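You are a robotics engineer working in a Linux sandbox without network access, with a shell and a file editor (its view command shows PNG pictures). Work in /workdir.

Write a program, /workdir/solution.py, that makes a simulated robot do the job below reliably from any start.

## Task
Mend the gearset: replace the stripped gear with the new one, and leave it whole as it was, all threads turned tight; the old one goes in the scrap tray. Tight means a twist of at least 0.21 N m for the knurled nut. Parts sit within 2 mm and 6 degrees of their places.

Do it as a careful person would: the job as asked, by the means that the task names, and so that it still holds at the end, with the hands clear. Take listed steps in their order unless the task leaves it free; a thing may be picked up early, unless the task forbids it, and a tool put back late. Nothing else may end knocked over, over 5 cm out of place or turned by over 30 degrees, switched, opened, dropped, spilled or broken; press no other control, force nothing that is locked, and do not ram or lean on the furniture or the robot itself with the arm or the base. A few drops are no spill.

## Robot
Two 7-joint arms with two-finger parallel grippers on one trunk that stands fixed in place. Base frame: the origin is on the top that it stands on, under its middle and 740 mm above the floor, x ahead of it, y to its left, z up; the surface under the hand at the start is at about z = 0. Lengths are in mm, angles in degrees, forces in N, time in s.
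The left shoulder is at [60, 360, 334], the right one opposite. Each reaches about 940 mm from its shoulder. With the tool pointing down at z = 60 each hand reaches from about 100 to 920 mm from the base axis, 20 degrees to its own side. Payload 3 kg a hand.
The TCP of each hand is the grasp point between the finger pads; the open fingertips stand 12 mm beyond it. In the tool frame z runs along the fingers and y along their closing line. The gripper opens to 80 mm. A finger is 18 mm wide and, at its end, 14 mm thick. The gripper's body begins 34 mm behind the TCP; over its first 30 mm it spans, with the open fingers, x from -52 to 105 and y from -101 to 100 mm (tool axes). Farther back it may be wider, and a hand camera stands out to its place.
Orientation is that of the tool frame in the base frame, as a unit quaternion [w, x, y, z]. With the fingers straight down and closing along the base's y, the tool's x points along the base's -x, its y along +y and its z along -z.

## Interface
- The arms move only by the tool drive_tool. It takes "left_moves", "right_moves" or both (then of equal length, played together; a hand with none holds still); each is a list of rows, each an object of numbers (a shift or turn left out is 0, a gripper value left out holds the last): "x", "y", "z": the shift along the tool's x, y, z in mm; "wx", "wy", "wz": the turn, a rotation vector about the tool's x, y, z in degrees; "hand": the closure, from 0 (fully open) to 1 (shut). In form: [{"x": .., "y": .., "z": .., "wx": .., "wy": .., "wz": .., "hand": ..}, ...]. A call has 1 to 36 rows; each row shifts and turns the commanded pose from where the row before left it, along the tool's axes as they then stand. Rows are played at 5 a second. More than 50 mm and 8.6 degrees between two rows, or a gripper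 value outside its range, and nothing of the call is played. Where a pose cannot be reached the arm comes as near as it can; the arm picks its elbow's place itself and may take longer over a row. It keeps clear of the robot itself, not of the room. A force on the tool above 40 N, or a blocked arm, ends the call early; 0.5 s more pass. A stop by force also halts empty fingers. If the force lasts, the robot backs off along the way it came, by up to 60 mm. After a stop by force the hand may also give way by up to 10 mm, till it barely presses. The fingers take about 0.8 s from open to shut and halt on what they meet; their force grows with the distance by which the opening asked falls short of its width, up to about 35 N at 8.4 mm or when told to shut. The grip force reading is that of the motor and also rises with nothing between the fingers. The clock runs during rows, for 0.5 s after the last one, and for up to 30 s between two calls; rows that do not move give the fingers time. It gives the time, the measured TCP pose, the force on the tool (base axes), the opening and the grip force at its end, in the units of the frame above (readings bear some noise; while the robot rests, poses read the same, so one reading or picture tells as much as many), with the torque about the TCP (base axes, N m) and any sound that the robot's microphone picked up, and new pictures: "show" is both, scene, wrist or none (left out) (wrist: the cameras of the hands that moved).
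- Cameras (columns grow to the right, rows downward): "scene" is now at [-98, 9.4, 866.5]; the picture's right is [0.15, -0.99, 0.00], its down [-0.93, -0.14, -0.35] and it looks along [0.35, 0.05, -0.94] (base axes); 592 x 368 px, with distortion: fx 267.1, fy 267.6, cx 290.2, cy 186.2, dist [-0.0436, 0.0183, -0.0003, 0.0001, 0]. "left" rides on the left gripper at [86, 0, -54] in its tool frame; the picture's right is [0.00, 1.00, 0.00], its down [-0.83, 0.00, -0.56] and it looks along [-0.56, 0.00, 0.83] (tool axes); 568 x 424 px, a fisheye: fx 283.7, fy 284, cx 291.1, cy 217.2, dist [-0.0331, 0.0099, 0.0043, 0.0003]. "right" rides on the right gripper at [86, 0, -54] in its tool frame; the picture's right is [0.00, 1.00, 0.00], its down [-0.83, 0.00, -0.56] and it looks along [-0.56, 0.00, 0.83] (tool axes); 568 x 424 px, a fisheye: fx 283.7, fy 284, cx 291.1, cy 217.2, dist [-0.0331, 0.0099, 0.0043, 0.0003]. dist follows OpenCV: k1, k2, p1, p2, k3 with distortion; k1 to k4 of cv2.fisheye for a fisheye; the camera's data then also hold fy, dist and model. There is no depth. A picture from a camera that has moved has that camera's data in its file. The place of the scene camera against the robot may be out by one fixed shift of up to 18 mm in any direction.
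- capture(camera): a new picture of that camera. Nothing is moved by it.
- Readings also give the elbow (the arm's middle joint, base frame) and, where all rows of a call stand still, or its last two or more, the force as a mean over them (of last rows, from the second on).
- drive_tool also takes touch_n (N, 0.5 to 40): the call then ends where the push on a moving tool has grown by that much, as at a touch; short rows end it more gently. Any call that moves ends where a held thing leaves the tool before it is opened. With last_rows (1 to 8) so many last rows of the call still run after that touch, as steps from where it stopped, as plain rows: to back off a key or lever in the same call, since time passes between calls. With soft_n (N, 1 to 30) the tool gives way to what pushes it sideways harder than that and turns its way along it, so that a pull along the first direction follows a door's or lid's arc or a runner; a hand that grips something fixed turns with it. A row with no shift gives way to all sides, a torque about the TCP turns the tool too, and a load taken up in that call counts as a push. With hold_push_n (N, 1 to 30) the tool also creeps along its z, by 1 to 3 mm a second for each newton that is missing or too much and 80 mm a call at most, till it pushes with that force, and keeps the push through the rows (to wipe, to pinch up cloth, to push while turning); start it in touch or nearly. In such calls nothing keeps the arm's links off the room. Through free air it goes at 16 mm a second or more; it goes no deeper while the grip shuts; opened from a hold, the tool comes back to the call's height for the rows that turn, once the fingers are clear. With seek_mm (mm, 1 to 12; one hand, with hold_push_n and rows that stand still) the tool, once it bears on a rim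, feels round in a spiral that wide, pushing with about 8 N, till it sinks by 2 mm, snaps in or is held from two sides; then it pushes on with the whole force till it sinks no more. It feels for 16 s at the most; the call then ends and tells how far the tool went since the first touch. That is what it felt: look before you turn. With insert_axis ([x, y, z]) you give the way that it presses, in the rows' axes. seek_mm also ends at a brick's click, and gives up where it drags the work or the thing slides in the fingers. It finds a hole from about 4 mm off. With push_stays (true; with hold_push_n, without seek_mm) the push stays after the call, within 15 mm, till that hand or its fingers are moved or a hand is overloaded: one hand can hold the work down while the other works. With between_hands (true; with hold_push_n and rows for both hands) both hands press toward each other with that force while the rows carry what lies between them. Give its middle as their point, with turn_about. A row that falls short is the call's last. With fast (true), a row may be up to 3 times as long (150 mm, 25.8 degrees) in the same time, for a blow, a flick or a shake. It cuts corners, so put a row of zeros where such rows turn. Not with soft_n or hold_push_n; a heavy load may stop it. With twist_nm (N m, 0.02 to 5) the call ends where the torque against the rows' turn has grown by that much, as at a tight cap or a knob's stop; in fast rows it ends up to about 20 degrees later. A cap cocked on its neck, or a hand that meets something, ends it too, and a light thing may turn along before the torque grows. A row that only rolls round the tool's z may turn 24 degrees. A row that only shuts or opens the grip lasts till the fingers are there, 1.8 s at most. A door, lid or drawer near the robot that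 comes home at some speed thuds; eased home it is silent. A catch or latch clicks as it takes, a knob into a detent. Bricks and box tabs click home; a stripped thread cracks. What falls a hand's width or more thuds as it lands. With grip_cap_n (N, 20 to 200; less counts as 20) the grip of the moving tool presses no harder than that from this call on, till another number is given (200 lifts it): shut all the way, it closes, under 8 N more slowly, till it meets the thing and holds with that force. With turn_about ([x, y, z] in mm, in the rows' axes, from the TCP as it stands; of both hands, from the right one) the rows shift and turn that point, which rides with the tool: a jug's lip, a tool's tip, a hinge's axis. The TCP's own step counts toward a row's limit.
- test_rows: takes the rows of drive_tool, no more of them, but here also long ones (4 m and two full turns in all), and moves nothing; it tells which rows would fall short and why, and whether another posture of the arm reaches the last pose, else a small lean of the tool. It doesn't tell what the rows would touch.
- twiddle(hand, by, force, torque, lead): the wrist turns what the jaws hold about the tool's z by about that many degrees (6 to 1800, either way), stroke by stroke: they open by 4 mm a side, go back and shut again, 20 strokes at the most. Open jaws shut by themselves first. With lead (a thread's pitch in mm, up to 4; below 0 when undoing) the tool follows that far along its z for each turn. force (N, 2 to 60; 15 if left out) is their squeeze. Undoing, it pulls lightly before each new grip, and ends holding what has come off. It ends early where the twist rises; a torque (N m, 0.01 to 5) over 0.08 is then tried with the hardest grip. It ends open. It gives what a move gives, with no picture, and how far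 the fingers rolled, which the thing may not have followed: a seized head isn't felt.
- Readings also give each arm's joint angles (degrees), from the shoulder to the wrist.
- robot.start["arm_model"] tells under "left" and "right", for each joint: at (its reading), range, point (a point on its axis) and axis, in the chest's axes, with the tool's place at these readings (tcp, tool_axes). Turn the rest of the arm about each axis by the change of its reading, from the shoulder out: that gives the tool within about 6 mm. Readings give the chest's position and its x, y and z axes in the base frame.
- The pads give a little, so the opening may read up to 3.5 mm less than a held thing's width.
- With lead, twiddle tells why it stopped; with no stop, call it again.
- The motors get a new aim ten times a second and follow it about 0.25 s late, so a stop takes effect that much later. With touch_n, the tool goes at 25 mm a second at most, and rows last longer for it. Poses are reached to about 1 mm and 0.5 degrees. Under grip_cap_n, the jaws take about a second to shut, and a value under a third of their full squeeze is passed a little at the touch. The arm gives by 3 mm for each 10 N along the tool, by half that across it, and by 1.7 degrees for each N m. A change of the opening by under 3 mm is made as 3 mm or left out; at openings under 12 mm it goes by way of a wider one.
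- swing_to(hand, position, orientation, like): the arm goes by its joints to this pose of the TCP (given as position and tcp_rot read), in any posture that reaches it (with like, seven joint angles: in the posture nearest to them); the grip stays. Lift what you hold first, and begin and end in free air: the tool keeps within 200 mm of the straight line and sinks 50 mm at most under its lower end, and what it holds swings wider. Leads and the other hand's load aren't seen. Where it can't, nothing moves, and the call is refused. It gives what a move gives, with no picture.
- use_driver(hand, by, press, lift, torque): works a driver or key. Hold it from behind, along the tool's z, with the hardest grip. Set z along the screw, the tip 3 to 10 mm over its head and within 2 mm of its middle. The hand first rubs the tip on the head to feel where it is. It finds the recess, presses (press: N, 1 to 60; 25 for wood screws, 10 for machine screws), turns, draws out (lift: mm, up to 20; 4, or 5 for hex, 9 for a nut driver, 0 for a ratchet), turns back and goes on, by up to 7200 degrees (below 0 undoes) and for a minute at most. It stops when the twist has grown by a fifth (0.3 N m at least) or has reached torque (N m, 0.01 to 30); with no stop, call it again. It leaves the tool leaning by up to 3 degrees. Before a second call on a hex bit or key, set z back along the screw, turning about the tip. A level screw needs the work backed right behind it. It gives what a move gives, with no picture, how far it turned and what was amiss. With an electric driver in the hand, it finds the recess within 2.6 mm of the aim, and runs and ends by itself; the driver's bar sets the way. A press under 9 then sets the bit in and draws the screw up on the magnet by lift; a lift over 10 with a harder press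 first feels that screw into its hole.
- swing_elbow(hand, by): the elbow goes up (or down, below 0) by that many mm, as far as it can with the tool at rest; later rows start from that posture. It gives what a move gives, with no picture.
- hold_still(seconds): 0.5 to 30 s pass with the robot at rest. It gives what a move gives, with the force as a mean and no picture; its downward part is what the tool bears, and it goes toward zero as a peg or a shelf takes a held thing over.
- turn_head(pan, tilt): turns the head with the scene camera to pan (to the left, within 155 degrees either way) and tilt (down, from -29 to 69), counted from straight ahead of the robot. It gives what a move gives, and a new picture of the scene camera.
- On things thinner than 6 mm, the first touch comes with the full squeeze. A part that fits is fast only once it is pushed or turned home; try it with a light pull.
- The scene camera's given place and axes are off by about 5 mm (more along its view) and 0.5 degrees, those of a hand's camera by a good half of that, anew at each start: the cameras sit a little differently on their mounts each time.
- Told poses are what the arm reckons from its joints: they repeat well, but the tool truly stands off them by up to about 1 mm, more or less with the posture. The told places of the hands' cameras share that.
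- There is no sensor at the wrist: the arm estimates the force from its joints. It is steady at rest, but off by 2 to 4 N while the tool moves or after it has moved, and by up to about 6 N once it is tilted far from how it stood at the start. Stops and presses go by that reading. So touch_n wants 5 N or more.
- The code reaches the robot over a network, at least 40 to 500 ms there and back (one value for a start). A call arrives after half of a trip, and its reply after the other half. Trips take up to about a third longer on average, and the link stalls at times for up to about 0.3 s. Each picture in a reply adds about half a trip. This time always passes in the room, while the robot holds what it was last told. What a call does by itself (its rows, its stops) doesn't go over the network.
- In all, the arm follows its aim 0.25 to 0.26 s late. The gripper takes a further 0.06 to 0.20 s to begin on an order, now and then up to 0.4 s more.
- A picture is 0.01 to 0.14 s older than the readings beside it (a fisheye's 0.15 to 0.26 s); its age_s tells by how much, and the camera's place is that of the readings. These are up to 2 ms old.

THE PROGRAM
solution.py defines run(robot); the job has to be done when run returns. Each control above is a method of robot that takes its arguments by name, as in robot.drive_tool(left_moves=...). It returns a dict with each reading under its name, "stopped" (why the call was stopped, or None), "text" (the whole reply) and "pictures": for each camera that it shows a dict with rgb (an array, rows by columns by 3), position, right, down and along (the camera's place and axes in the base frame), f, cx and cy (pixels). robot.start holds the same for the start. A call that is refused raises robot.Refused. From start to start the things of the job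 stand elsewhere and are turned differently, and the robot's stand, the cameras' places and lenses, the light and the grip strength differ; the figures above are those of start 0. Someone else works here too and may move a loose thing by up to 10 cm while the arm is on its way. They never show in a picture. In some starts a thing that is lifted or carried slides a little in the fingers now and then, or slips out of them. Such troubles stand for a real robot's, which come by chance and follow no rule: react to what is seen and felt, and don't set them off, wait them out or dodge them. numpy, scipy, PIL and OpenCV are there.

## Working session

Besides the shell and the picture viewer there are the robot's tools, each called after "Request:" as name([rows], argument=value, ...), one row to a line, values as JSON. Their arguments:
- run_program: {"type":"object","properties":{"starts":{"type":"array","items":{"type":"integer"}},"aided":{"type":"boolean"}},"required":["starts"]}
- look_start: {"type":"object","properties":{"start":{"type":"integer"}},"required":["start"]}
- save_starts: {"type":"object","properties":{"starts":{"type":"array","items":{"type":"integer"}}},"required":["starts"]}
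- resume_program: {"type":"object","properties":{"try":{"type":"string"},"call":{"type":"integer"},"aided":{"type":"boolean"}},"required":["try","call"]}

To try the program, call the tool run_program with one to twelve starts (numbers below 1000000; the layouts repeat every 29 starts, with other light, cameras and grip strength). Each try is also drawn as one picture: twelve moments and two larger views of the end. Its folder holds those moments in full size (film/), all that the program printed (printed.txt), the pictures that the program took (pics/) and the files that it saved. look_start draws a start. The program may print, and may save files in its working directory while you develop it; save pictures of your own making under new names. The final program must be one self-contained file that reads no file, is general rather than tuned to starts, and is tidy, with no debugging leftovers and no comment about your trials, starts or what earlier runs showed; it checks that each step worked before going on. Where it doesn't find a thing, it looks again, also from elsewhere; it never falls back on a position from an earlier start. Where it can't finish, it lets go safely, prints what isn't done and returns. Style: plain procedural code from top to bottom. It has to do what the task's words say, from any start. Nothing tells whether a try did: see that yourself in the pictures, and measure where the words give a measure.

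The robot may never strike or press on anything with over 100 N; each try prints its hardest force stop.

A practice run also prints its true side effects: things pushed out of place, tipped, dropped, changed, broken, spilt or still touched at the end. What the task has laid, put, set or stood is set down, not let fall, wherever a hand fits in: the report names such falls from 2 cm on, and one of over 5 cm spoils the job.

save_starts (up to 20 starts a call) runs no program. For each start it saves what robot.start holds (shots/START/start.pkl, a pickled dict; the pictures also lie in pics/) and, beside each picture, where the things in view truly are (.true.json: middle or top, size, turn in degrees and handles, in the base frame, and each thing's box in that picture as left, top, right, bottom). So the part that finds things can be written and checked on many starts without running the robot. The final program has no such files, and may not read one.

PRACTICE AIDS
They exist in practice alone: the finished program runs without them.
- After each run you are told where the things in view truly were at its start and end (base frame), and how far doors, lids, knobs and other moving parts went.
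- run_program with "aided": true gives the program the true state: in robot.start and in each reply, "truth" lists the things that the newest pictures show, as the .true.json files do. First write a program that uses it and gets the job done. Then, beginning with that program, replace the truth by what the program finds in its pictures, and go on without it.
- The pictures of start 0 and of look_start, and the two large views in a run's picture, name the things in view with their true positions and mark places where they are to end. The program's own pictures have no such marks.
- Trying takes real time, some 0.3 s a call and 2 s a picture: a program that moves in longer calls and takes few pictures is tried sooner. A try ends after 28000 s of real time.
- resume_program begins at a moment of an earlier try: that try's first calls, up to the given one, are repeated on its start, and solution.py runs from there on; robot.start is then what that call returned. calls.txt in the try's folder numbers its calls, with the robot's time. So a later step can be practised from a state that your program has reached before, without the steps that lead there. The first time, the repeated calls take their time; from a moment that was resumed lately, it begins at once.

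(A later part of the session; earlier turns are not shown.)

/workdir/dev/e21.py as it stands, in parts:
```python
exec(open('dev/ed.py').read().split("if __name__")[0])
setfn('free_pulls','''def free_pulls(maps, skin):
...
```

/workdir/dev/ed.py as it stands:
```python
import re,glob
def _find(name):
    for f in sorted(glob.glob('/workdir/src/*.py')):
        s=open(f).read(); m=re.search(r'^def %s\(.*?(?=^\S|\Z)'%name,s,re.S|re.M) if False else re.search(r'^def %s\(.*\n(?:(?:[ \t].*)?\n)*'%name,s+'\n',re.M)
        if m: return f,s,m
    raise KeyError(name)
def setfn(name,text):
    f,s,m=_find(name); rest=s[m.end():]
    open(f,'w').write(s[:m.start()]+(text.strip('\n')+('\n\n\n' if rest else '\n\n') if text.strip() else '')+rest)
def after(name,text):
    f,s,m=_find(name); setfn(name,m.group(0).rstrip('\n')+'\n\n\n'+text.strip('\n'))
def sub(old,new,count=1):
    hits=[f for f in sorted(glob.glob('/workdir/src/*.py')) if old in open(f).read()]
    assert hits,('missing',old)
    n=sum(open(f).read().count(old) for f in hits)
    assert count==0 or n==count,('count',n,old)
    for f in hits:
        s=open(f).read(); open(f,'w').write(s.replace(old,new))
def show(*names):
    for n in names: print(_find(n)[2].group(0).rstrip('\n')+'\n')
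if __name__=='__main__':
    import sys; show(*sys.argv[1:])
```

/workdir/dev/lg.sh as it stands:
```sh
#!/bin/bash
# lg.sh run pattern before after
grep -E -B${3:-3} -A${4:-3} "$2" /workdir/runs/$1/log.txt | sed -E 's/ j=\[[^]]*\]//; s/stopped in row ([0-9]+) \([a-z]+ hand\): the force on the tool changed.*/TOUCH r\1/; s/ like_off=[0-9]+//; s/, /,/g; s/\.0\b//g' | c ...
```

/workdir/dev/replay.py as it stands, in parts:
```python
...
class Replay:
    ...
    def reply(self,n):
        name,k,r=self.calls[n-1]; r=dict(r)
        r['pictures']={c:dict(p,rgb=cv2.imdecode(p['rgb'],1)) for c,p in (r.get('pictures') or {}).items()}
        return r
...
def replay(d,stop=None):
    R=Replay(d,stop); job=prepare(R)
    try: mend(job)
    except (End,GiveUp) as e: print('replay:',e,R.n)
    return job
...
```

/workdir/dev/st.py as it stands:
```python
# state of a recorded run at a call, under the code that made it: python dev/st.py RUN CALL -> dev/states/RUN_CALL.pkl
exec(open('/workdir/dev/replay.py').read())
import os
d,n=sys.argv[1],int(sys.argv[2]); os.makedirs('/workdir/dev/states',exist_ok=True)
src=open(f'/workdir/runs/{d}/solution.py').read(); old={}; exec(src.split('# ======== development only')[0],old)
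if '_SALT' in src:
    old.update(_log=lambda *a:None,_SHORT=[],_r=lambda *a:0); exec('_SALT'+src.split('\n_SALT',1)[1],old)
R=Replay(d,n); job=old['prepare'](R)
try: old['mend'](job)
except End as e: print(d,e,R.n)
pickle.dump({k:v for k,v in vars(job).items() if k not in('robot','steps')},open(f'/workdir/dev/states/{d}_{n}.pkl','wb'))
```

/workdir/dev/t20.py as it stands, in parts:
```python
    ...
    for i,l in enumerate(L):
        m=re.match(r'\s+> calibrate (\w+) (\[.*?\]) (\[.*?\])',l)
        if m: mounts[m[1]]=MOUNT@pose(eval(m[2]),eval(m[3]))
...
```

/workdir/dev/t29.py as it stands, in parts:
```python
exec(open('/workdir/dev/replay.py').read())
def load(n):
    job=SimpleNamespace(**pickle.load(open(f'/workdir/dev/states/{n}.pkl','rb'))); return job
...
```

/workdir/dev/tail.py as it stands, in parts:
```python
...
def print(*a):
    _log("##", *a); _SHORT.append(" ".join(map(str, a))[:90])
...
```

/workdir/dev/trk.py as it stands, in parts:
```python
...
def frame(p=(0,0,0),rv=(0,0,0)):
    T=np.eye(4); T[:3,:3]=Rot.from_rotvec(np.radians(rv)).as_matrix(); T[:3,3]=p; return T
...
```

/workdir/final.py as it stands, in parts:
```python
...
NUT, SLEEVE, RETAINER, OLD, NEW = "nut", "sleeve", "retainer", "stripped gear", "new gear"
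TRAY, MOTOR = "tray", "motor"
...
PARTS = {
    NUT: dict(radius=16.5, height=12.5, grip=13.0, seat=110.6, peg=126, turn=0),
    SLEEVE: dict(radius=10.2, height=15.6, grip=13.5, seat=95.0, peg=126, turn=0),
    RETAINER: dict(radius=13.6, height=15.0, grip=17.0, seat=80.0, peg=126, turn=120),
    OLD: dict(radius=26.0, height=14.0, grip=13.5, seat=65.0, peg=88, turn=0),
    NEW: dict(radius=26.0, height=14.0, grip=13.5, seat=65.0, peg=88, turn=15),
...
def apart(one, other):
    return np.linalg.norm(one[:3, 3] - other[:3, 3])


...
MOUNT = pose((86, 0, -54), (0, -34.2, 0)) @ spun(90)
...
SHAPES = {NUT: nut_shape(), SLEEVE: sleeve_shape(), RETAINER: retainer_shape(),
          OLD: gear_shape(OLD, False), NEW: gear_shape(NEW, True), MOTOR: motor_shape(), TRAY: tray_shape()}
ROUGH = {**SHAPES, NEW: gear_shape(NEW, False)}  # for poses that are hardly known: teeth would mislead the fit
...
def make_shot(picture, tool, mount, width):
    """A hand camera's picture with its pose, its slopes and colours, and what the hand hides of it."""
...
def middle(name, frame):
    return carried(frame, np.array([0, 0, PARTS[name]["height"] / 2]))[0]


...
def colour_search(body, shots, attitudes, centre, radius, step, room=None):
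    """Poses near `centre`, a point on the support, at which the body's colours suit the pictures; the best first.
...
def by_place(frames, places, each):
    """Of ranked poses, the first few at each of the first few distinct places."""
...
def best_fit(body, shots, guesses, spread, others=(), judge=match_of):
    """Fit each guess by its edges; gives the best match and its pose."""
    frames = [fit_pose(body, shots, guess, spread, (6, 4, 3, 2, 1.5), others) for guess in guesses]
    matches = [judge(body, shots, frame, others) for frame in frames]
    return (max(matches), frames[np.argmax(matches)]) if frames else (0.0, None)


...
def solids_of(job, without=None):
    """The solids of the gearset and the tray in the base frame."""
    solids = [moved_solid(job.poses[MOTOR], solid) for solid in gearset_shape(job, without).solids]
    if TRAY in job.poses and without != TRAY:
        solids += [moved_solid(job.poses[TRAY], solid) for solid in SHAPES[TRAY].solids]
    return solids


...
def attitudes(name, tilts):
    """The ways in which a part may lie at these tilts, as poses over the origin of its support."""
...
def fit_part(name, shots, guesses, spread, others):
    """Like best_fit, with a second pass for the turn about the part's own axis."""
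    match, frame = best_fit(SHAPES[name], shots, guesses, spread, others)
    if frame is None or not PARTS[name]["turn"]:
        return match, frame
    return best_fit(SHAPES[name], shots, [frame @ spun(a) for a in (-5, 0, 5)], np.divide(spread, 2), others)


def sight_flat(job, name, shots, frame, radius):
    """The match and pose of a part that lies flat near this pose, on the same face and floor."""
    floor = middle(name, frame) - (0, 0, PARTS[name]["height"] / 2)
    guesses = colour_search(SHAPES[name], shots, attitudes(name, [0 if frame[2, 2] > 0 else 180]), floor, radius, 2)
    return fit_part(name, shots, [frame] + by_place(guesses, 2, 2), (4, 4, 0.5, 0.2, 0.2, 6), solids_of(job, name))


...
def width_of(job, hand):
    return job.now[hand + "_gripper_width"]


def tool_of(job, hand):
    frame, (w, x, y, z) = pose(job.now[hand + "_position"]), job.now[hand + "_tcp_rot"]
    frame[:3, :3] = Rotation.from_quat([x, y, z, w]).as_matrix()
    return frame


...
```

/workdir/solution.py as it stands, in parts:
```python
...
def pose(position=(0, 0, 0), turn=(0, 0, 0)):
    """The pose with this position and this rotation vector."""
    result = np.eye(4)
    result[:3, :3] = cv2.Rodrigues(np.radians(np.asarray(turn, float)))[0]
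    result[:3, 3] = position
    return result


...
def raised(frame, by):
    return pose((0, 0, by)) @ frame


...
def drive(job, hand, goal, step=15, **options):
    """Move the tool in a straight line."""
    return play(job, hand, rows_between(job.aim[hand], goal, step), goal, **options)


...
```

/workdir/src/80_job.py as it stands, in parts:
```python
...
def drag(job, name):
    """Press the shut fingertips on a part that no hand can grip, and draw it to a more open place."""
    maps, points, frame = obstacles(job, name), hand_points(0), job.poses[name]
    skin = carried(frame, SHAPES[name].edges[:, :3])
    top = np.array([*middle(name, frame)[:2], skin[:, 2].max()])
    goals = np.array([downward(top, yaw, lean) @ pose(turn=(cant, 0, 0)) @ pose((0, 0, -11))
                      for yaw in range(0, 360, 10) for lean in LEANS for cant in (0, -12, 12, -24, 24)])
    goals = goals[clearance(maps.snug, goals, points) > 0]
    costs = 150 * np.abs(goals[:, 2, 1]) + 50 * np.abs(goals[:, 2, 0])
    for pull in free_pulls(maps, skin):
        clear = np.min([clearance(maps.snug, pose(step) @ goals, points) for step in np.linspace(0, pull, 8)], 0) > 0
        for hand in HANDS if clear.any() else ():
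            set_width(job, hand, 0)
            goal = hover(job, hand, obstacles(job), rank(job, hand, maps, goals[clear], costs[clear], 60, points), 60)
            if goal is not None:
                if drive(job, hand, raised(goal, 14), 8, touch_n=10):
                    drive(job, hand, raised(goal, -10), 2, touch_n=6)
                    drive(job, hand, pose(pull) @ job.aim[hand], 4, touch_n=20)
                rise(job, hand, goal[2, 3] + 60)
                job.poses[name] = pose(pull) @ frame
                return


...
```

```bash
cd /workdir && grep "inspect sleeve" runs/026_start73/log.txt | cut -c1-150;  grep "inspect sleeve" runs/026_start67/log.txt | cut -c1-150 | head -8; dev/lg.sh 026_start67 "no hand gets" 14 0 150 | grep -v "best_fit\|swing" | head -24; grep -n "40 N\|force on the tool rose\|above" runs/026_start73/log.txt | cut -c1-250 | head
```

```text
   > inspect sleeve at [332.0, 271.0, 0.0] False None true ([357.0, 191.0, 10.0], -90.0, 90)
   > inspect sleeve at [358.0, 188.0, 2.0] True [349.1, 190.7, 9.7] yaw 92.2 tilt 88.0 true ([357.0, 191.0, 10.0], -90.0, 90)
   > inspect sleeve at [349.0, 191.0, 0.0] True [348.8, 190.5, 9.8] yaw 91.1 tilt 90.1 true ([357.0, 191.0, 10.0], -90.0, 90)
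   > inspect sleeve at [349.0, 191.0, 0.0] False None true ([357.0, 191.0, 10.0], -90.0, 90)
   > inspect sleeve at [240.0, 180.0, 0.0] False None true ([357.0, 191.0, 10.0], -90.0, 90)
   > inspect sleeve at [165.0, 195.0, 12.0] False None true ([357.0, 191.0, 10.0], -90.0, 90)
   > inspect sleeve at [245.0, 60.0, 60.0] False None true ([357.0, 191.0, 10.0], -90.0, 90)
   > inspect sleeve at [164.0, 188.0, 11.0] False None true ([357.0, 191.0, 10.0], -90.0, 90)
   > inspect sleeve at [356.0, 192.0, 0.0] False None true ([357.0, 191.0, 10.0], -90.0, 90)
   > inspect sleeve at [243.0, 178.0, 13.0] False None true ([357.0, 191.0, 10.0], -90.0, 90)
   > inspect sleeve at [772.0, 584.0, 0.0] False None true ([357.0, 191.0, 10.0], -90.0, 90)
   > inspect sleeve at [348.0, 190.0, 10.0] False None true ([357.0, 191.0, 10.0], -90.0, 90)
   > inspect sleeve at [260.0, 288.0, 0.0] False None true ([357.0, 191.0, 10.0], -90.0, 90)
   > inspect sleeve at [354.0, 190.0, -3.0] False None true ([357.0, 191.0, 10.0], -90.0, 90)
   > inspect sleeve at [260.0, 284.0, 0.0] False None true ([357.0, 191.0, 10.0], -90.0, 90)
   > inspect sleeve at [356.0, 193.0, 1.0] True [357.3, 191.5, 0.6] yaw 0.4 tilt 4.4 true ([357.0, 191.0, 10.0], -90.0, 90)
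   > inspect sleeve at [357.0, 192.0, 0.0] True [357.6, 191.2, 0.2] yaw 0.2 tilt 4.5 true ([357.0, 191.0, 10.0], -90.0, 90)
   > inspect sleeve at [358.0, 191.0, 0.0] False None true ([357.0, 191.0, 10.0], -90.0, 90)
   > inspect sleeve at [240.0, 180.0, 0.0] False None true ([357.0, 191.0, 10.0], -90.0, 90)
   > inspect sleeve at [168.0, 193.0, 13.0] False None true ([357.0, 191.0, 10.0], -90.0, 90)
   > inspect sleeve at [245.0, 60.0, 60.0] False None true ([357.0, 191.0, 10.0], -90.0, 90)
   > inspect sleeve at [164.0, 188.0, 11.0] False None true ([357.0, 191.0, 10.0], -90.0, 90)
   > inspect sleeve at [772.0, 584.0, 0.0] False None true ([357.0, 191.0, 10.0], -90.0, 90)
   > inspect sleeve at [240.0, 179.0, 5.0] False None true ([357.0, 191.0, 10.0], -90.0, 90)
   > inspect sleeve at [356.0, 192.0, 0.0] True [349.2, 191.2, 9.2] yaw 91.3 tilt 88.0 true ([357.0, 191.0, 10.0], -90.0, 90)
   > inspect sleeve at [349.0, 191.0, 0.0] True [349.1, 190.8, 9.7] yaw 90.5 tilt 89.8 true ([357.0, 191.0, 10.0], -90.0, 90)
   > inspect sleeve at [349.0, 191.0, 0.0] True [358.6, 191.2, -0.3] yaw 0.0 tilt 0.0 true ([357.0, 191.0, 10.0], -90.0, 90)
   > inspect sleeve at [359.0, 191.0, 0.0] True [358.1, 191.7, -0.6] yaw 0.2 tilt 7.0 true ([357.0, 191.0, 10.0], -90.0, 90)
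   > inspect sleeve at [358.0, 192.0, 0.0] True [356.6, 191.6, 0.7] yaw 89.3 tilt 7.0 true ([357.0, 191.0, 10.0], -90.0, 90)
   > inspect sleeve at [357.0, 192.0, 0.0] True [358.6, 190.8, -0.2] yaw 88.8 tilt 0.0 true ([357.0, 191.0, 10.0], -90.0, 90)
   > inspect sleeve at [359.0, 191.0, 0.0] False None true ([357.0, 191.0, 10.0], -90.0, 90)
   > inspect sleeve at [240.0, 180.0, 0.0] False None true ([357.0, 191.0, 10.0], -90.0, 90)
   > inspect sleeve at [162.0, 191.0, 6.0] False None true ([357.0, 191.0, 10.0], -90.0, 90)
   > inspect sleeve at [245.0, 60.0, 60.0] False None true ([357.0, 191.0, 10.0], -90.0, 90)
   > inspect sleeve at [163.0, 189.0, 11.0] False None true ([357.0, 191.0, 10.0], -90.0, 90)
   > inspect sleeve at [772.0, 584.0, 0.0] False None true ([357.0, 191.0, 10.0], -90.0, 90)
   > inspect sleeve at [243.0, 178.0, 12.0] False None true ([357.0, 191.0, 10.0], -90.0, 90)
   > inspect sleeve at [356.0, 192.0, 0.0] True [358.1, 191.6, -0.9] yaw 0.3 tilt 3.4 true ([357.0, 191.0, 10.0], -90.0, 90)
   > inspect sleeve at [358.0, 192.0, 0.0] True [364.2, 190.9, 9.7] yaw -90.1 tilt 86.3 true ([357.0, 191.0, 10.0], -90.0, 90)
   > inspect sleeve at [364.0, 191.0, 0.0] False None true ([357.0, 191.0, 10.0], -90.0, 90)
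   > inspect sleeve at [240.0, 180.0, 0.0] False None true ([357.0, 191.0, 10.0], -90.0, 90)
   > inspect sleeve at [158.0, 192.0, 9.0] False None true ([357.0, 191.0, 10.0], -90.0, 90)
   > inspect sleeve at [245.0, 60.0, 60.0] False None true ([357.0, 191.0, 10.0], -90.0, 90)
   > inspect sleeve at [242.0, 186.0, 15.0] False None true ([357.0, 191.0, 10.0], -90.0, 90)
   > inspect sleeve at [772.0, 584.0, 0.0] False None true ([357.0, 191.0, 10.0], -90.0, 90)
   > inspect sleeve at [262.0, 263.0, 21.0] False None true ([357.0, 191.0, 10.0], -90.0, 90)
   > inspect sleeve at [356.0, 192.0, 0.0] False None true ([357.0, 191.0, 10.0], -90.0, 90)
   > inspect sleeve at [244.0, 180.0, 11.0] False None true ([357.0, 191.0, 10.0], -90.0, 90)
   > inspect sleeve at [260.0, 288.0, 0.0] False None true ([357.0, 191.0, 10.0], -90.0, 90)
   > inspect sleeve at [363.0, 192.0, 11.0] False None true ([357.0, 191.0, 10.0], -90.0, 90)
   > inspect sleeve at [256.0, 288.0, 0.0] False None true ([357.0, 191.0, 10.0], -90.0, 90)
   > inspect sleeve at [364.0, 192.0, 10.0] False None true ([357.0, 191.0, 10.0], -90.0, 90)
   > inspect sleeve at [245.0, 60.0, 60.0] False None true ([357.0, 191.0, 10.0], -90.0, 90)
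   > inspect sleeve at [243.0, 184.0, 15.0] False None true ([357.0, 191.0, 10.0], -90.0, 90)
   > inspect sleeve at [244.0, 184.0, 0.0] False None true ([357.0, 191.0, 10.0], -90.0, 90)
   > inspect sleeve at [259.0, 283.0, 14.0] False None true ([357.0, 191.0, 10.0], -90.0, 90)
   > inspect sleeve at [252.0, 232.0, 0.0] False None true ([357.0, 191.0, 10.0], -90.0, 90)
   > inspect sleeve at [358.0, 196.0, 4.0] True [349.2, 190.7, 9.5] yaw 91.3 tilt 88.4 true ([357.0, 191.0, 10.0], -90.0, 90)
   > inspect sleeve at [349.0, 191.0, 0.0] True [358.8, 191.5, -0.5] yaw 0.3 tilt 0.0 true ([357.0, 191.0, 10.0], -90.0, 90)
   > inspect sleeve at [359.0, 192.0, 0.0] True [355.5, 191.3, 1.8] yaw 61.7 tilt 11.8 true ([357.0, 191.0, 10.0], -90.0, 90)
   > inspect sleeve at [356.0, 191.0, 0.0] False None true ([357.0, 191.0, 10.0], -90.0, 90)
   > inspect sleeve at [240.0, 180.0, 0.0] False None true ([357.0, 191.0, 10.0], -90.0, 90)
   > inspect sleeve at [167.0, 193.0, 12.0] False None true ([357.0, 191.0, 10.0], -90.0, 90)
   > inspect sleeve at [245.0, 60.0, 60.0] False None true ([357.0, 191.0, 10.0], -90.0, 90)
   > inspect sleeve at [164.0, 187.0, 11.0] False None true ([357.0, 191.0, 10.0], -90.0, 90)
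   > inspect sleeve at [772.0, 584.0, 0.0] False None true ([357.0, 191.0, 10.0], -90.0, 90)
   > inspect sleeve at [243.0, 178.0, 11.0] False None true ([357.0, 191.0, 10.0], -90.0, 90)
   > inspect sleeve at [356.0, 192.0, 0.0] True [358.3, 191.4, -0.6] yaw 0.1 tilt 3.7 true ([357.0, 191.0, 10.0], -90.0, 90)
   > inspect sleeve at [358.0, 191.0, 0.0] False None true ([357.0, 191.0, 10.0], -90.0, 90)
   > inspect sleeve at [240.0, 180.0, 0.0] False None true ([357.0, 191.0, 10.0], -90.0, 90)
   > inspect sleeve at [168.0, 194.0, 13.0] False None true ([357.0, 191.0, 10.0], -90.0, 90)
   > inspect sleeve at [245.0, 60.0, 60.0] False None true ([357.0, 191.0, 10.0], -90.0, 90)
   > inspect sleeve at [164.0, 188.0, 10.0] False None true ([357.0, 191.0, 10.0], -90.0, 90)
   > inspect sleeve at [356.0, 192.0, 0.0] True [358.8, 191.0, -0.3] yaw 59.1 tilt 0.0 true ([357.0, 191.0, 10.0], -90.0, 90)
   > inspect sleeve at [359.0, 191.0, 0.0] False None true ([357.0, 191.0, 10.0], -90.0, 90)
   > inspect sleeve at [243.0, 179.0, 26.0] False None true ([357.0, 191.0, 10.0], -90.0, 90)
   > inspect sleeve at [240.0, 180.0, 0.0] False None true ([357.0, 191.0, 10.0], -90.0, 90)
   > inspect sleeve at [168.0, 193.0, 13.0] False None true ([357.0, 191.0, 10.0], -90.0, 90)
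   > inspect sleeve at [245.0, 60.0, 60.0] False None true ([357.0, 191.0, 10.0], -90.0, 90)
   > inspect sleeve at [164.0, 188.0, 10.0] False None true ([357.0, 191.0, 10.0], -90.0, 90)
   > inspect sleeve at [772.0, 584.0, 0.0] False None true ([357.0, 191.0, 10.0], -90.0, 90)
   > inspect sleeve at [239.0, 178.0, 16.0] False None true ([357.0, 191.0, 10.0], -90.0, 90)
   > inspect sleeve at [356.0, 192.0, 0.0] False None true ([357.0, 191.0, 10.0], -90.0, 90)
   > inspect sleeve at [166.0, 194.0, 12.0] False None true ([357.0, 191.0, 10.0], -90.0, 90)
   > inspect sleeve at [260.0, 288.0, 0.0] False None true ([357.0, 191.0, 10.0], -90.0, 90)
   > inspect sleeve at [363.0, 192.0, 10.0] False None true ([357.0, 191.0, 10.0], -90.0, 90)
   > inspect sleeve at [256.0, 288.0, 0.0] False None true ([357.0, 191.0, 10.0], -90.0, 90)
   > inspect sleeve at [363.0, 192.0, 11.0] False None true ([357.0, 191.0, 10.0], -90.0, 90)
   > inspect sleeve at [245.0, 60.0, 60.0] False None true ([357.0, 191.0, 10.0], -90.0, 90)
   > inspect sleeve at [245.0, 184.0, 14.0] False None true ([357.0, 191.0, 10.0], -90.0, 90)
   > inspect sleeve at [244.0, 184.0, 0.0] False None true ([357.0, 191.0, 10.0], -90.0, 90)
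   > inspect sleeve at [167.0, 189.0, 5.0] False None true ([357.0, 191.0, 10.0], -90.0, 90)
   > inspect sleeve at [252.0, 232.0, 0.0] False None true ([357.0, 191.0, 10.0], -90.0, 90)
   > inspect sleeve at [261.0, 292.0, 10.0] False None true ([357.0, 191.0, 10.0], -90.0, 90)
   > inspect sleeve at [356.0, 192.0, 0.0] True [358.5, 191.7, -0.9] yaw 0.4 tilt 3.3 true ([357.0, 191.0, 10.0], -90.0, 90)
   > inspect sleeve at [358.0, 192.0, 0.0] True [358.1, 191.5, -0.1] yaw 0.0 tilt 0.0 true ([357.0, 191.0, 10.0], -90.0, 90)
   > inspect sleeve at [358.0, 192.0, 0.0] True [357.2, 191.4, 0.5] yaw 0.1 tilt 5.4 true ([357.0, 191.0, 10.0], -90.0, 90)
   > inspect sleeve at [330.0, 32.0, 0.0] False None true ([317.0, -46.0, 10.0], 155.0, 90)
   > inspect sleeve at [322.0, -45.0, 4.0] False None true ([317.0, -46.0, 10.0], 155.0, 90)
   > inspect sleeve at [316.0, -44.0, 0.0] True [319.6, -39.2, 10.0] yaw -23.6 tilt 90.7 true ([317.0, -46.0, 10.0], 155.0, 90)
   > inspect sleeve at [346.0, -104.0, 0.0] False None true ([317.0, -46.0, 10.0], 154.0, 90)
   > inspect sleeve at [288.0, 28.0, 75.0] False None true ([317.0, -46.0, 10.0], 154.0, 90)
   > inspect sleeve at [316.0, -44.0, 0.0] False None true ([317.0, -46.0, 10.0], 154.0, 90)
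   > inspect sleeve at [314.0, -53.0, 9.0] False None true ([317.0, -46.0, 10.0], 154.0, 90)
   > inspect sleeve at [244.0, -40.0, 60.0] False None true ([317.0, -46.0, 10.0], 154.0, 90)
304 drive l t=560 p=[244.7,-40.4,158.1] w=44.8 F=[2,2,1] {'show': 'wrist'} 
   > register [244.4,-40,-0.3] yaw 0.3 tilt 0 m=0.66
   > rank left 476->0 
   > rank right 476->0 
305 drive l t=566 p=[244.7,-40.4,158] w=0 F=[2,2,1]  
   > rank left 2->6 cost 97 at [318,-51,30]
309 drive l t=575 p=[318.6,-50.7,44] w=0 F=[2,-0,2] {'touch_n': 10} 
310 drive l t=577 p=[317.8,-51.6,34.9] w=0 F=[2,-1,4] {'touch_n': 6} TOUCH r7
311 drive l t=581 p=[344.8,-116.1,34.3] w=0 F=[1,0,1] {'touch_n': 20} 
312 drive l t=583 p=[344.7,-115.6,89.7] w=0 F=[2,1,0]  
## Setback: no hand gets at the sleeve
--
   > inspect sleeve at [313,-54,11] True [320.7,-38.7,10.7] yaw -26.9 tilt 92 true ([317,-46,10],154,90)
   > rank left 476->0 
   > rank right 476->0 
384 drive l t=732 p=[339.6,-68,126.8] w=0 F=[1,1,1]  
   > rank left 4->12 cost 67 at [319,-48,31]
388 drive l t=742 p=[319.6,-47.8,45.2] w=0 F=[1,1,2] {'touch_n': 10} 
389 drive l t=744 p=[319.8,-48.8,33.3] w=0 F=[-1,1,3] {'touch_n': 6} TOUCH r9
390 drive l t=748 p=[345.1,-112.9,32.5] w=0 F=[1,0,2] {'touch_n': 20} 
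391 drive l t=750 p=[344.7,-111.9,90.2] w=0 F=[1,2,0]  
## Setback: no hand gets at the sleeve
--
   > inspect sleeve at [314,-53,10] True [313.5,-53.7,9.8] yaw 153.8 tilt 88 true ([317,-46,10],155,90)
421:261 drive l t=592 p=[208.5, 60.1, 76.6] w=50.5 F=[-1.0, -2.0, 2.0] j=[112, 3, -44, 167, 13, 10, -118] in=[0.0, 0.0, 5.0]/0 {'hold_push_n': 10, 'seek_mm': 3, 'insert_axis': [-0.0017398173191814862, -0.004119567445418232, 0.99999000104989]} stopped
```

```bash
cd /workdir && tail -22 runs/025_start72/solution.py | cut -c1-220; grep -n "t=56\|t=55" runs/026_start67/log.txt | cut -c1-100; grep -n " 5[56][0-9]\.\| 5[56][0-9] " runs/026_start67/calls.txt | head; head -3 runs/026_start67/calls.txt
```

```text
    job = prepare(robot)
    try:
        mend(job)
        print("The gearset is mended.")
    except (GiveUp, Setback, robot.Refused) as trouble:
        print(f"Stopped, as {trouble}. Not done:", ", ".join(f"{verb} the {name}" for verb, name, _, _ in job.steps))
    finally:
        for hand in HANDS:
            let_go(job, hand)

REQS=[{'hand': 'right', 'position': [340.0, 60.0, 280.0], 'orientation': [0.5000000000000001, -0.5, 0.5, 0.5], 'like': [133.3586293424848, -96.34910035634448, -98.93940974558453, 160.26933285449772, -3.830569873016486, -
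def run(robot):
    job = SimpleNamespace(robot=robot, now=robot.start, held={})
    job.aim = {h: tool_of(job, h) for h in HANDS}
    print(joints_of(job,"right"), joints_of(job,"left"))
    for k in REQS:
        goal = pose(k["position"]); w,x,y,z = k["orientation"]; goal[:3,:3] = Rotation.from_quat([x,y,z,w]).as_matrix()
        print(np.round(k["position"]), np.round(k["like"]), verdict(job, "right", goal)[:420])
    for k in REQS:
        try:
            r = robot.swing_to(hand="right", position=k["position"], orientation=k["orientation"]); print("free swing ok", r["right_joint angles"]); break
        except robot.Refused as e: print("free swing", e)
24:21 swing r t=55 p=[267.2, -26.1, 195.8] w=80.0 F=[-1.0, 1.0, 1.0] j=[57, -13, 1, 156, 0, 37, -151
25:23 drive r t=56 p=[267.6, -26.0, 196.0] w=80.0 F=[-1.0, 1.0, 1.0] j=[57, -13, 0, 156, 0, 37, -151
484:300 drive l t=555 p=[244.9, -40.7, 96.3] w=26.8 F=[2.0, 2.0, 3.0] j=[63, 10, 1, 148, 0, 21, -98]
485:301 drive l t=556 p=[244.8, -40.3, 97.1] w=26.8 F=[2.0, 1.0, 2.0] j=[63, 9, 1, 148, 0, 21, -98] 
486:302 drive l t=557 p=[243.4, -35.9, 97.5] w=42.8 F=[-4.0, 13.0, 7.0] j=[63, 9, 1, 149, 0, 22, -98
487:303 drive l t=559 p=[244.9, -40.4, 158.3] w=44.8 F=[2.0, 2.0, 1.0] j=[62, 0, 2, 148, 0, 31, -99]
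488:304 drive l t=560 p=[244.7, -40.4, 158.1] w=44.8 F=[2.0, 2.0, 1.0] j=[62, 0, 2, 148, 0, 31, -99]
494:305 drive l t=566 p=[244.7, -40.4, 158.0] w=0.0 F=[2.0, 2.0, 1.0] j=[62, 0, 2, 148, 0, 31, -99] 
496:306 swing l t=568 p=[324.5, -39.3, 157.6] w=0.0 F=[0.0, 2.0, 1.0] j=[57, 5, -1, 141, 0, 33, -108
300:300 555.1 s drive_tool
301:301 555.9 s drive_tool
302:302 557.0 s drive_tool
303:303 559.0 s drive_tool
304:304 559.8 s drive_tool
305:305 565.9 s drive_tool
306:306 567.5 s swing_to
1 1.4 s swing_to
2 3.6 s swing_to
3 4.4 s drive_tool
```

```bash
cd /workdir && cat > dev/e22.py <<'E'
exec(open('dev/ed.py').read().split("if __name__")[0])
s=open('src/80_job.py').read()
old="""                    drive(job, hand, pose(pull) @ job.aim[hand], 4, touch_n=20)
"""
assert old in s
s=s.replace(old,"""                    drive(job, hand, raised(job.aim[hand], -2.5), 1)
"""+old)
open('src/80_job.py','w').write(s)
E
python dev/e22.py; cat > dev/rs.py <<'E'
# dev build that resumes from a saved state: python dev/rs.py STATE FIRST_STEP
import sys,zlib,base64,os
os.system('cd /workdir; ./build.sh')
blob=base64.b64encode(zlib.compress(open(f'/workdir/dev/states/{sys.argv[1]}.pkl','rb').read())).decode()
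open('/workdir/solution.py','a').write(f'''
import zlib as _z, base64 as _b
def prepare(robot):
    job = SimpleNamespace(**_pk.loads(_z.decompress(_b.b64decode("{blob}")))); job.robot = robot; job.now = robot.start; _T["job"] = job
    return job
def explore(job):
    del job.steps[:{sys.argv[2]}]
''')
E
python dev/st.py 026_start67 304 && python dev/rs.py 026_start67_304 6 && ls -la solution.py
```

```text
Setback: the sleeve slipped from the fingers
Setback: the retainer slipped from the fingers
Setback: the retainer slipped from the fingers
026_start67 end 304
1949 final.py
-rw-r--r-- 1 agent agent 812187 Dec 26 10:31 solution.py
```

Request:
resume_program(try="026_start67", call=304, aided=true)

```text
start 67: the program ran to its end; ended at 874 s after 114 calls; force stops 0; side effects: none; picture: runs/027_start67/film.png
truly, at the start (base frame, mm): new gear middle [310.0, -232.0, 7.0], turned 115.0 degrees; planet gear middle [263.0, -71.0, 72.0], turned -90.0 degrees; planet gear middle [263.0, -9.0, 72.0], turned -90.0 degrees; retainer plate middle [236.0, -40.0, 87.0], turned -90.0 degrees; knurled nut middle [245.0, -40.0, 117.0], turned -90.0 degrees; stripped gear middle [209.0, -40.0, 72.0], turned -90.0 degrees; scrap top [320.0, 188.0, 4.0], turned -111.0 degrees; lid middle [690.0, 320.0, 153.0], turned -90.0 degrees; gear leaflet middle [520.0, -168.0, 133.0], turned -71.0 degrees; lubricant can middle [690.0, 320.0, 81.0], turned -90.0 degrees; yellow parts bin middle [620.0, -510.0, 63.0], turned -87.0 degrees
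truly, at the end (base frame, mm): new gear middle [208.0, -40.0, 72.0], turned 180.0 degrees; planet gear middle [263.0, -71.0, 72.0], turned -90.0 degrees; planet gear middle [263.0, -9.0, 72.0], turned -90.0 degrees; retainer plate middle [236.0, -40.0, 87.0], turned -90.0 degrees; spacer sleeve middle [245.0, -40.0, 103.0], turned 132.0 degrees; knurled nut middle [245.0, -40.0, 117.0], turned -97.0 degrees; stripped gear middle [328.0, 189.0, 11.0], turned -134.0 degrees; scrap top [321.0, 193.0, 4.0], turned -111.0 degrees; lid middle [690.0, 320.0, 153.0], turned -90.0 degrees; gear leaflet middle [520.0, -168.0, 133.0], turned -71.0 degrees; lubricant can middle [690.0, 320.0, 81.0], turned -90.0 degrees; yellow parts bin middle [620.0, -510.0, 63.0], turned -87.0 degrees
Setback: no hand gets at the sleeve | Setback: no hand gets at the sleeve | The gearset is mended. cpu 29
```

```bash
cd /workdir && sed -n 55,117p src/20_shapes.py; cat > dev/t31.py <<'E'
import glob,pickle,numpy as np,sys
for d in sorted(glob.glob('/workdir/runs/02[2346]_*')):
    calls=pickle.load(open(d+'/rec.pkl','rb'))['calls']; out=[]
    for n,(name,k,r) in enumerate(calls):
        if isinstance(r,tuple) or name!='drive_tool': continue
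        h='left' if 'left_moves' in k else 'right'; rows=k[h+'_moves']
        if len(rows)==1 and 'hand' in rows[0] and rows[0]['hand']<1:
            F=np.linalg.norm(r[h+'_contact_force'][:2])
            if F>7: out.append((n+1,round(F),round(r[h+'_position'][2]),r[h+'_gripper_width']))
    if out: print(d[-12:],out)
E
python dev/t31.py
```

```text
def nut_shape():
    edges = [ring(16.5, z, 48) for z in (2.6, 12.4)] + [ring(6.2, z, 24) for z in (0, 12.5)] + [ring(10, 0, 24)]
    faces = [ring(12, z, 16) for z in (2.6, 12.5)] + [ring(16.5, 7.5, 24)]
    return shape(edges, [drum(16.5, 2.6, 12.5), drum(10, 0, 4)], {"black": faces}, [(16.4, 2.6, 12.4)], "black")


def teeth(z):
    flanks = np.vstack([line((22.6, s * 1.3, z), (25.4, s * 0.95, z), 2) for s in (1, -1)])
    return np.vstack([moved_edges(spun(a), flanks) for a in range(0, 360, 15)])


def gear_shape(name, toothed):
    edges = [ring(r, z, 24) for z in (-0.2, 14.2) for r in (9.2 if name == NEW else 10.7, 6.4)]
    edges += [teeth(z) if toothed else ring(22.5, z, 48) for z in (0, 14)]
    faces = [ring(r, z, 16) for z in (0, 14) for r in (14, 19)]
    if name == NEW:
        return shape(edges, [drum(25.5 if toothed else 22, 0, 14)], {"white": faces}, halo="white")
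    return shape(edges, [drum(22, 0, 14)], {"wood": faces, "grey": [ring(8, z, 16) for z in (0, 14)]}, halo="grey")


def retainer_shape():
    arm = np.vstack([ring(8.5, 2.7, 24, 36), ring(4.8, 2.7, 12, 36), ring(8.5, 0, 24, 36)]
                    + [line((14, s * 5.9, z), (29, s * 5.9, z), 7) for s in (1, -1) for z in (0, 2.7)])
    arm = arm[(arm[:, 0] > 29.5) | (np.abs(arm[:, 1]) > 5.8)]
    face = np.vstack([part for z in (0, 2.7) for part in (line((15, 0, z), (29, 0, z), 5), ring(6.7, z, 6, 36))])
    turns = [spun(a) for a in (60, 180, 300)]
    edges = [moved_edges(t, arm) for t in turns] + [ring(13.6, 15, 40), ring(7.0, 15, 20), ring(7.0, 0, 20)]
    solids = [moved_solid(t, s) for t in turns for s in (block((0, -5.9, 0), (30, 5.9, 2.7)), drum(8.5, 0, 2.7, 36))]
    faces = [moved_edges(t, face) for t in turns] + [ring(10.3, z, 12) for z in (0, 15)] + [ring(13.6, 9, 12)]
    return shape(edges, solids + [drum(13.6, 0, 15)], {"brass": faces}, [(13.6, 3, 15)], "brass")


def motor_shape():
    """What stays of the gearset: plate, motor, carrier, shaft and pins."""
    edges = [outline(59.7, 79.7, 5, 24), ring(59.5, 54, 64), ring(47.5, 63, 32), ring(5, 125.9, 24)]
    edges += [ring(5.7, 7.8, 12, x, y) for x in (47.5, -47.5) for y in (67.5, -67.5)]
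    edges += [ring(3.8, 85.2, 16, x, y) for x, y in PINS]
    solids = [block((-59.7, -79.7, 0), (59.7, 79.7, 5)), drum(59.5, 12, 54), drum(47.5, 50, 63),
              drum(13, 60, 79), drum(6, 70, 121), drum(5, 70, 125.9)] + [drum(4, 60, 85.2, x, y) for x, y in PINS]
    patches = {"grey": [outline(54, 74, 5, 12)], "wood": [outline(66, 86, 0, 12)]}
    return shape(edges, solids, patches, [(6, 84, 120)])


def tray_shape():
    walls = [block((-65, y, 0), (65, y + 3, 28)) for y in (-50, 47)]
    walls += [block((x, -50, 0), (x + 3, 50, 28)) for x in (-65, 62)]
    patches = {"red": [outline(58, 43, 26, 8), outline(30, 20, 4, 3)], "wood": [outline(73, 58, 0, 8)]}
    return shape([outline(65, 50, 28, 16, 8), outline(64, 49, 0, 16, 8)], walls, patches)


def hand_solids(width):
    """The fingers and the gripper's body in the tool frame."""
    gap = width / 2
    finger = [block((-11, gap - 1, -8), (11, gap + 16, 14)), block((-13, gap + 5, -40), (13, gap + 29, -4))]
    return finger + [moved_solid(spun(180), s) for s in finger] + [block((-26, -105, -110), (26, 105, -32))]


SHAPES = {NUT: nut_shape(), SLEEVE: sleeve_shape(), RETAINER: retainer_shape(),
          OLD: gear_shape(OLD, False), NEW: gear_shape(NEW, True), MOTOR: motor_shape(), TRAY: tray_shape()}
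ROUGH = {**SHAPES, NEW: gear_shape(NEW, False)}  # for poses that are hardly known: teeth would mislead the fit

022_start100 [(273, 13, 96, 43.2)]
022_start102 [(310, 15, 96, 42.6)]
022_start103 [(255, 13, 96, 43.1)]
022_start104 [(258, 13, 96, 43.0)]
022_start108 [(355, 11, 96, 43.0)]
022_start109 [(253, 11, 96, 43.8)]
022_start110 [(255, 11, 96, 43.2)]
022_start111 [(268, 12, 96, 43.3)]
023_start108 [(284, 14, 97, 42.5)]
023_start112 [(240, 12, 97, 42.9)]
023_start115 [(239, 14, 96, 42.6)]
023_start117 [(244, 10, 97, 42.9)]
023_start119 [(241, 13, 97, 42.7)]
023_start120 [(292, 13, 97, 42.8)]
023_start121 [(242, 11, 97, 43.0)]
/024_start67 [(291, 13, 97, 43.0)]
/024_start68 [(391, 13, 96, 42.5)]
/024_start69 [(274, 13, 96, 42.9)]
/024_start73 [(291, 9, 97, 44.1)]
/024_start76 [(269, 14, 97, 43.0)]
/024_start78 [(291, 12, 97, 43.6)]
/026_start67 [(302, 13, 98, 42.8)]
/026_start73 [(288, 10, 97, 43.7)]
/026_start75 [(321, 11, 97, 43.0)]
```

```bash
cd /workdir && cat > dev/t32.py <<'E'
exec(open('/workdir/dev/replay.py').read())
import re
rng=np.random.default_rng(int(sys.argv[1]))
def new_flat(job, name, shots, frame, radius):
    floor = middle(name, frame) - (0, 0, PARTS[name]["height"] / 2)
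    guesses = colour_search(SHAPES[name], shots, attitudes(name, [0 if frame[2, 2] > 0 else 180]), floor, radius, 2)
    spread, others = (4, 4, 0.5, 0.2, 0.2, 6), solids_of(job, name)
    rough = best_fit(ROUGH[name], shots, [frame] + by_place(guesses, 2, 2), spread, others)[1]
    return fit_part(name, shots, [rough], (2, 2, 0.5, 0.2, 0.2, 6), others)
for d in sorted(glob.glob('/workdir/runs/02[234]_*'))[int(sys.argv[1])::2]:
    run=d.split('/')[-1]; R=Replay(run); mounts={}; last=None; prev=''; out=[]
    job=SimpleNamespace(poses={MOTOR:pose((0,2000,0))},pin=0,phase=0)
    for l in open(d+'/log.txt'):
        m=re.match(r'   > calibrate (\w+) (\[.*?\]) (\[.*?\])',l)
        if m: mounts[m[1]]=MOUNT@pose(eval(m[2]),eval(m[3]))
        m=re.match(r'   > best_fit new gear m=(\S+) (\[.*?\])',l)
        if m and 'show' in prev and eval(m[2])[2]<3:
            r=R.reply(int(prev.split()[0])); h=list(r['pictures'])[0]; job.now=r
            if r[h+'_gripper_width']<79:
                s=make_shot(r['pictures'][h],tool_of(job,h),mounts[h],width_of(job,h)); p=np.array(eval(m[2]))*(1,1,0)
                for k in range(2):
                    g=pose(p+(*rng.uniform(-7,7,2),0),(0,0,rng.uniform(0,15)))
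                    a=sight_flat(job,NEW,[s],g,24); b=new_flat(job,NEW,[s],g,24)
                    out.append(f"{a[0]:.2f}/{b[0]:.2f} d{apart(a[1],b[1]):.1f}")
        prev=l
    print(run[-7:],*out)
E
python dev/t32.py 0 > dev/o0.txt & python dev/t32.py 1 > dev/o1.txt; wait; cat dev/o0.txt dev/o1.txt
```

```text
tart100 0.81/0.81 d0.1 0.81/0.81 d0.1 0.79/0.79 d0.3 0.39/0.44 d1.3 0.33/0.33 d0.2 0.33/0.33 d0.2
tart102 0.70/0.72 d0.5 0.71/0.72 d0.2 0.27/0.28 d0.3 0.27/0.27 d0.1 0.69/0.69 d0.2 0.69/0.69 d0.2 0.42/0.40 d0.3 0.69/0.69 d0.1 0.71/0.72 d0.2 0.71/0.72 d0.4
tart104 0.80/0.80 d0.1 0.80/0.80 d0.0 0.41/0.40 d0.2 0.41/0.38 d1.7 0.33/0.65 d3.2 0.66/0.37 d1.4
tart106 0.72/0.73 d0.3 0.72/0.73 d0.3 0.71/0.72 d0.5 0.73/0.74 d0.3 0.72/0.72 d0.3 0.72/0.73 d0.3
tart108 0.33/0.64 d3.2 0.29/0.64 d3.0 0.65/0.66 d0.2 0.66/0.66 d0.0 0.35/0.33 d1.4 0.35/0.34 d5.3 0.28/0.68 d2.4 0.70/0.70 d0.2 0.33/0.33 d0.0 0.33/0.33 d0.1
tart110 0.70/0.71 d0.2 0.69/0.70 d0.1
tart107 0.67/0.67 d0.2 0.32/0.32 d1.0 0.33/0.35 d0.3 0.34/0.35 d0.3
tart112 0.67/0.67 d0.0 0.35/0.34 d0.8
tart114 0.34/0.69 d2.2 0.33/0.33 d1.1
tart116 0.34/0.67 d2.3 0.66/0.67 d0.2
tart118 0.00/0.00 d3.0 0.00/0.00 d0.6 0.37/0.36 d0.1 0.39/0.38 d4.1 0.43/0.75 d1.2 0.46/0.75 d1.0 0.38/0.32 d1.4 0.35/0.32 d1.0
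tart120 0.34/0.33 d0.6 0.68/0.69 d0.1 0.31/0.35 d1.2 0.36/0.35 d0.2 0.35/0.35 d0.2 0.36/0.35 d1.7 0.64/0.31 d3.2 0.31/0.31 d1.6
start67 0.69/0.69 d0.1 0.39/0.69 d1.3
start69 0.69/0.69 d0.2 0.69/0.69 d0.2
start71 0.79/0.79 d0.1 0.79/0.79 d0.2 0.75/0.74 d0.1 0.75/0.32 d3.2 0.69/0.70 d0.2 0.69/0.70 d0.2 0.69/0.70 d0.3 0.70/0.70 d0.0
start73 0.70/0.70 d0.1 0.70/0.70 d0.0
start75
start78 0.31/0.32 d1.1 0.37/0.33 d2.2 0.34/0.69 d1.4 0.69/0.69 d0.0
tart101 0.75/0.75 d0.1 0.75/0.75 d0.1
tart103 0.68/0.67 d0.3 0.14/0.07 d6.9 0.71/0.72 d0.6 0.71/0.70 d0.1 0.42/0.72 d1.1 0.71/0.70 d0.1
tart105 0.71/0.71 d0.1 0.71/0.71 d0.1
tart107
tart109 0.33/0.32 d5.5 0.68/0.32 d3.1
tart111 0.66/0.69 d0.3 0.36/0.69 d3.3 0.34/0.34 d0.3 0.67/0.67 d0.1 0.34/0.66 d3.1 0.67/0.67 d0.2
tart108 0.31/0.33 d5.6 0.64/0.32 d2.6 0.67/0.68 d0.1 0.34/0.66 d2.6 0.42/0.72 d1.2 0.33/0.33 d1.6
tart113 0.65/0.65 d0.0 0.65/0.66 d0.1
tart115 0.75/0.35 d3.1 0.44/0.35 d2.3
tart117 0.33/0.70 d3.2 0.68/0.70 d0.4
tart119 0.69/0.35 d3.1 0.35/0.36 d0.6
tart121 0.71/0.71 d0.2 0.71/0.72 d0.2
start68 0.70/0.70 d0.0 0.33/0.33 d0.9 0.29/0.34 d1.8 0.65/0.67 d0.5 0.36/0.69 d1.2 0.34/0.69 d3.2 0.36/0.66 d1.3 0.65/0.66 d0.1 0.71/0.73 d0.6 0.71/0.73 d0.6
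start70 0.71/0.72 d0.1 0.71/0.72 d0.1 0.36/0.31 d5.2 0.35/0.34 d1.4 0.36/0.74 d3.2 0.73/0.74 d0.4
start72 0.74/0.45 d1.4 0.74/0.74 d0.1
start74 0.32/0.35 d1.2 0.35/0.33 d1.1 0.69/0.70 d0.1 0.69/0.71 d0.4 0.37/0.65 d1.5 0.67/0.69 d0.4
start76 0.75/0.75 d0.2 0.75/0.75 d0.1
start84
```

```bash
cd /workdir && sed -n 95,192p src/30_fit.py
```

```text
    seen[seen] = ~hidden(world[seen], eye, shot.blockers + list(others))
    return seen


def edges_in_sight(shot, body, frame, others):
    eye = carried(inverse(frame), shot.camera[:3, 3])[0]
    edges = [body.edges]
    for radius, low, high in body.drums:
        aside = np.arccos(min(1, radius / max(np.hypot(eye[0], eye[1]), 1e-6)))
        for angle in np.arctan2(eye[1], eye[0]) + np.array([aside, -aside]):
            x, y = radius * np.cos(angle), radius * np.sin(angle)
            edges.append(line((x, y, low), (x, y, high), int((high - low) / 2)))
    edges = np.vstack(edges)
    return edges[in_sight(shot, body, frame, edges[:, :3], others)]


def find_edges(shot, edges, reach):
    """For edges in the camera's frame: the nearest clear edges of the picture, their normals and strengths."""
    spots = pixels(shot.lens, edges[:, :3])
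    normals = (pixels(shot.lens, edges[:, :3] + 0.1 * edges[:, 3:]) - spots)[:, ::-1] * (1, -1)
    normals /= np.linalg.norm(normals, axis=1, keepdims=True) + 1e-9
    steps = np.arange(-reach - 0.5, reach + 0.6, 0.5)
    probes = spots[:, None] + steps[:, None] * normals[:, None]
    du, dv = (sample(slope, probes, cv2.INTER_CUBIC) for slope in shot.slopes)
    nu, nv = normals[:, None, :1], normals[:, None, 1:]
    across, along = np.linalg.norm(du * nu + dv * nv, axis=2), np.linalg.norm(du * nv - dv * nu, axis=2)
    before, here, after = across[:, :-2], across[:, 1:-1], across[:, 2:]
    strength = np.where((here > before) & (here >= after), np.maximum(here - 0.7 * along[:, 1:-1], 0), 0)
    best = np.arange(len(edges)), (strength * np.exp(-1.4 * (steps[1:-1] / reach) ** 2)).argmax(1)
    peak = 0.25 * (before - after)[best] / np.minimum((before - 2 * here + after)[best], -1e-6)
    offset = steps[1:-1][best[1]] + peak.clip(-0.5, 0.5)
    return spots + offset[:, None] * normals, normals, np.minimum(strength[best] / 8, 1)


def fit(body, shots, place, spread, reaches, others=()):
    """The numbers x with which place(x, shot), the body's pose, lays its edges onto those of the pictures.

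    x is expected to be 0, give or take `spread`; edges are sought within each of `reaches` pixels in turn.
    """
    spread = np.array(spread, float)
    x = np.zeros(len(spread))
    for reach in reaches:
        errors, slopes, weights = [], [], []
        for shot in shots:
            edges = edges_in_sight(shot, body, place(x, shot), others)
            if len(edges) < 8:
                continue
            frames = inverse(shot.camera) @ [place(x + step, shot) for step in [0 * x, *np.diag(spread / 100)]]
            found, normals, strength = find_edges(shot, moved_edges(frames[0], edges), reach)
            misses = ((pixels(shot.lens, carried(frames, edges[:, :3])) - found) * normals).sum(2)
            errors.append(misses[0])
            slopes.append(100 * (misses[1:] - misses[0]).T)
            weights.append(strength)
        if not errors:
            break
        errors, slopes, weights = np.concatenate(errors), np.vstack(slopes), np.concatenate(weights)
        step = 0 * x
        for _ in range(6):
            trust = weights / (1 + ((errors + slopes @ step) / (0.3 * reach)) ** 2)
            step = -np.linalg.solve(slopes.T @ (slopes * trust[:, None]) + np.eye(len(x)),
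                                    slopes.T @ (trust * errors) + x / spread)
        x = x + step * spread
    return x


def fit_pose(body, shots, frame, spread, reaches, others=()):
    """Refine a pose; `spread` is for the shifts along and the turns about the base axes."""
    return nudged(frame, fit(body, shots, lambda x, shot: nudged(frame, x), spread, reaches, others))


def edge_marks(body, shot, frame, others, slack):
    """For the body's edges in sight: how well the picture shows them within `slack` pixels, and their normals."""
    edges = edges_in_sight(shot, body, frame, others)
    if not len(edges):
        return np.zeros(0), np.zeros((0, 2))
    edges = moved_edges(inverse(shot.camera) @ frame, edges)
    found, normals, strength = find_edges(shot, edges, 2 * slack)
    miss = np.linalg.norm(found - pixels(shot.lens, edges[:, :3]), axis=1)
    return strength * np.exp(-0.5 * (miss / slack) ** 2), normals


def edge_match(body, shots, frame, others=(), slack=0.8):
    """From 0 to 1: how much of the body's edges the pictures show."""
    return np.concatenate([np.zeros(10)] + [edge_marks(body, shot, frame, others, slack)[0] for shot in shots]).mean()


def colour_match(body, shots, frame, others=()):
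    """From 0 to 1: how well the body's patches have their colours in the pictures."""
    shares = []
    for colour, points in body.patches.items():
        marks = [np.zeros(1)]
        for shot in shots:
            seen = points[in_sight(shot, body, frame, points, others)]
            if len(seen):
                marks.append(sample(shot.colours[colour], project(shot, carried(frame, seen))[None])[0])
        shares.append(np.concatenate(marks).mean())
    return np.mean(shares)
```

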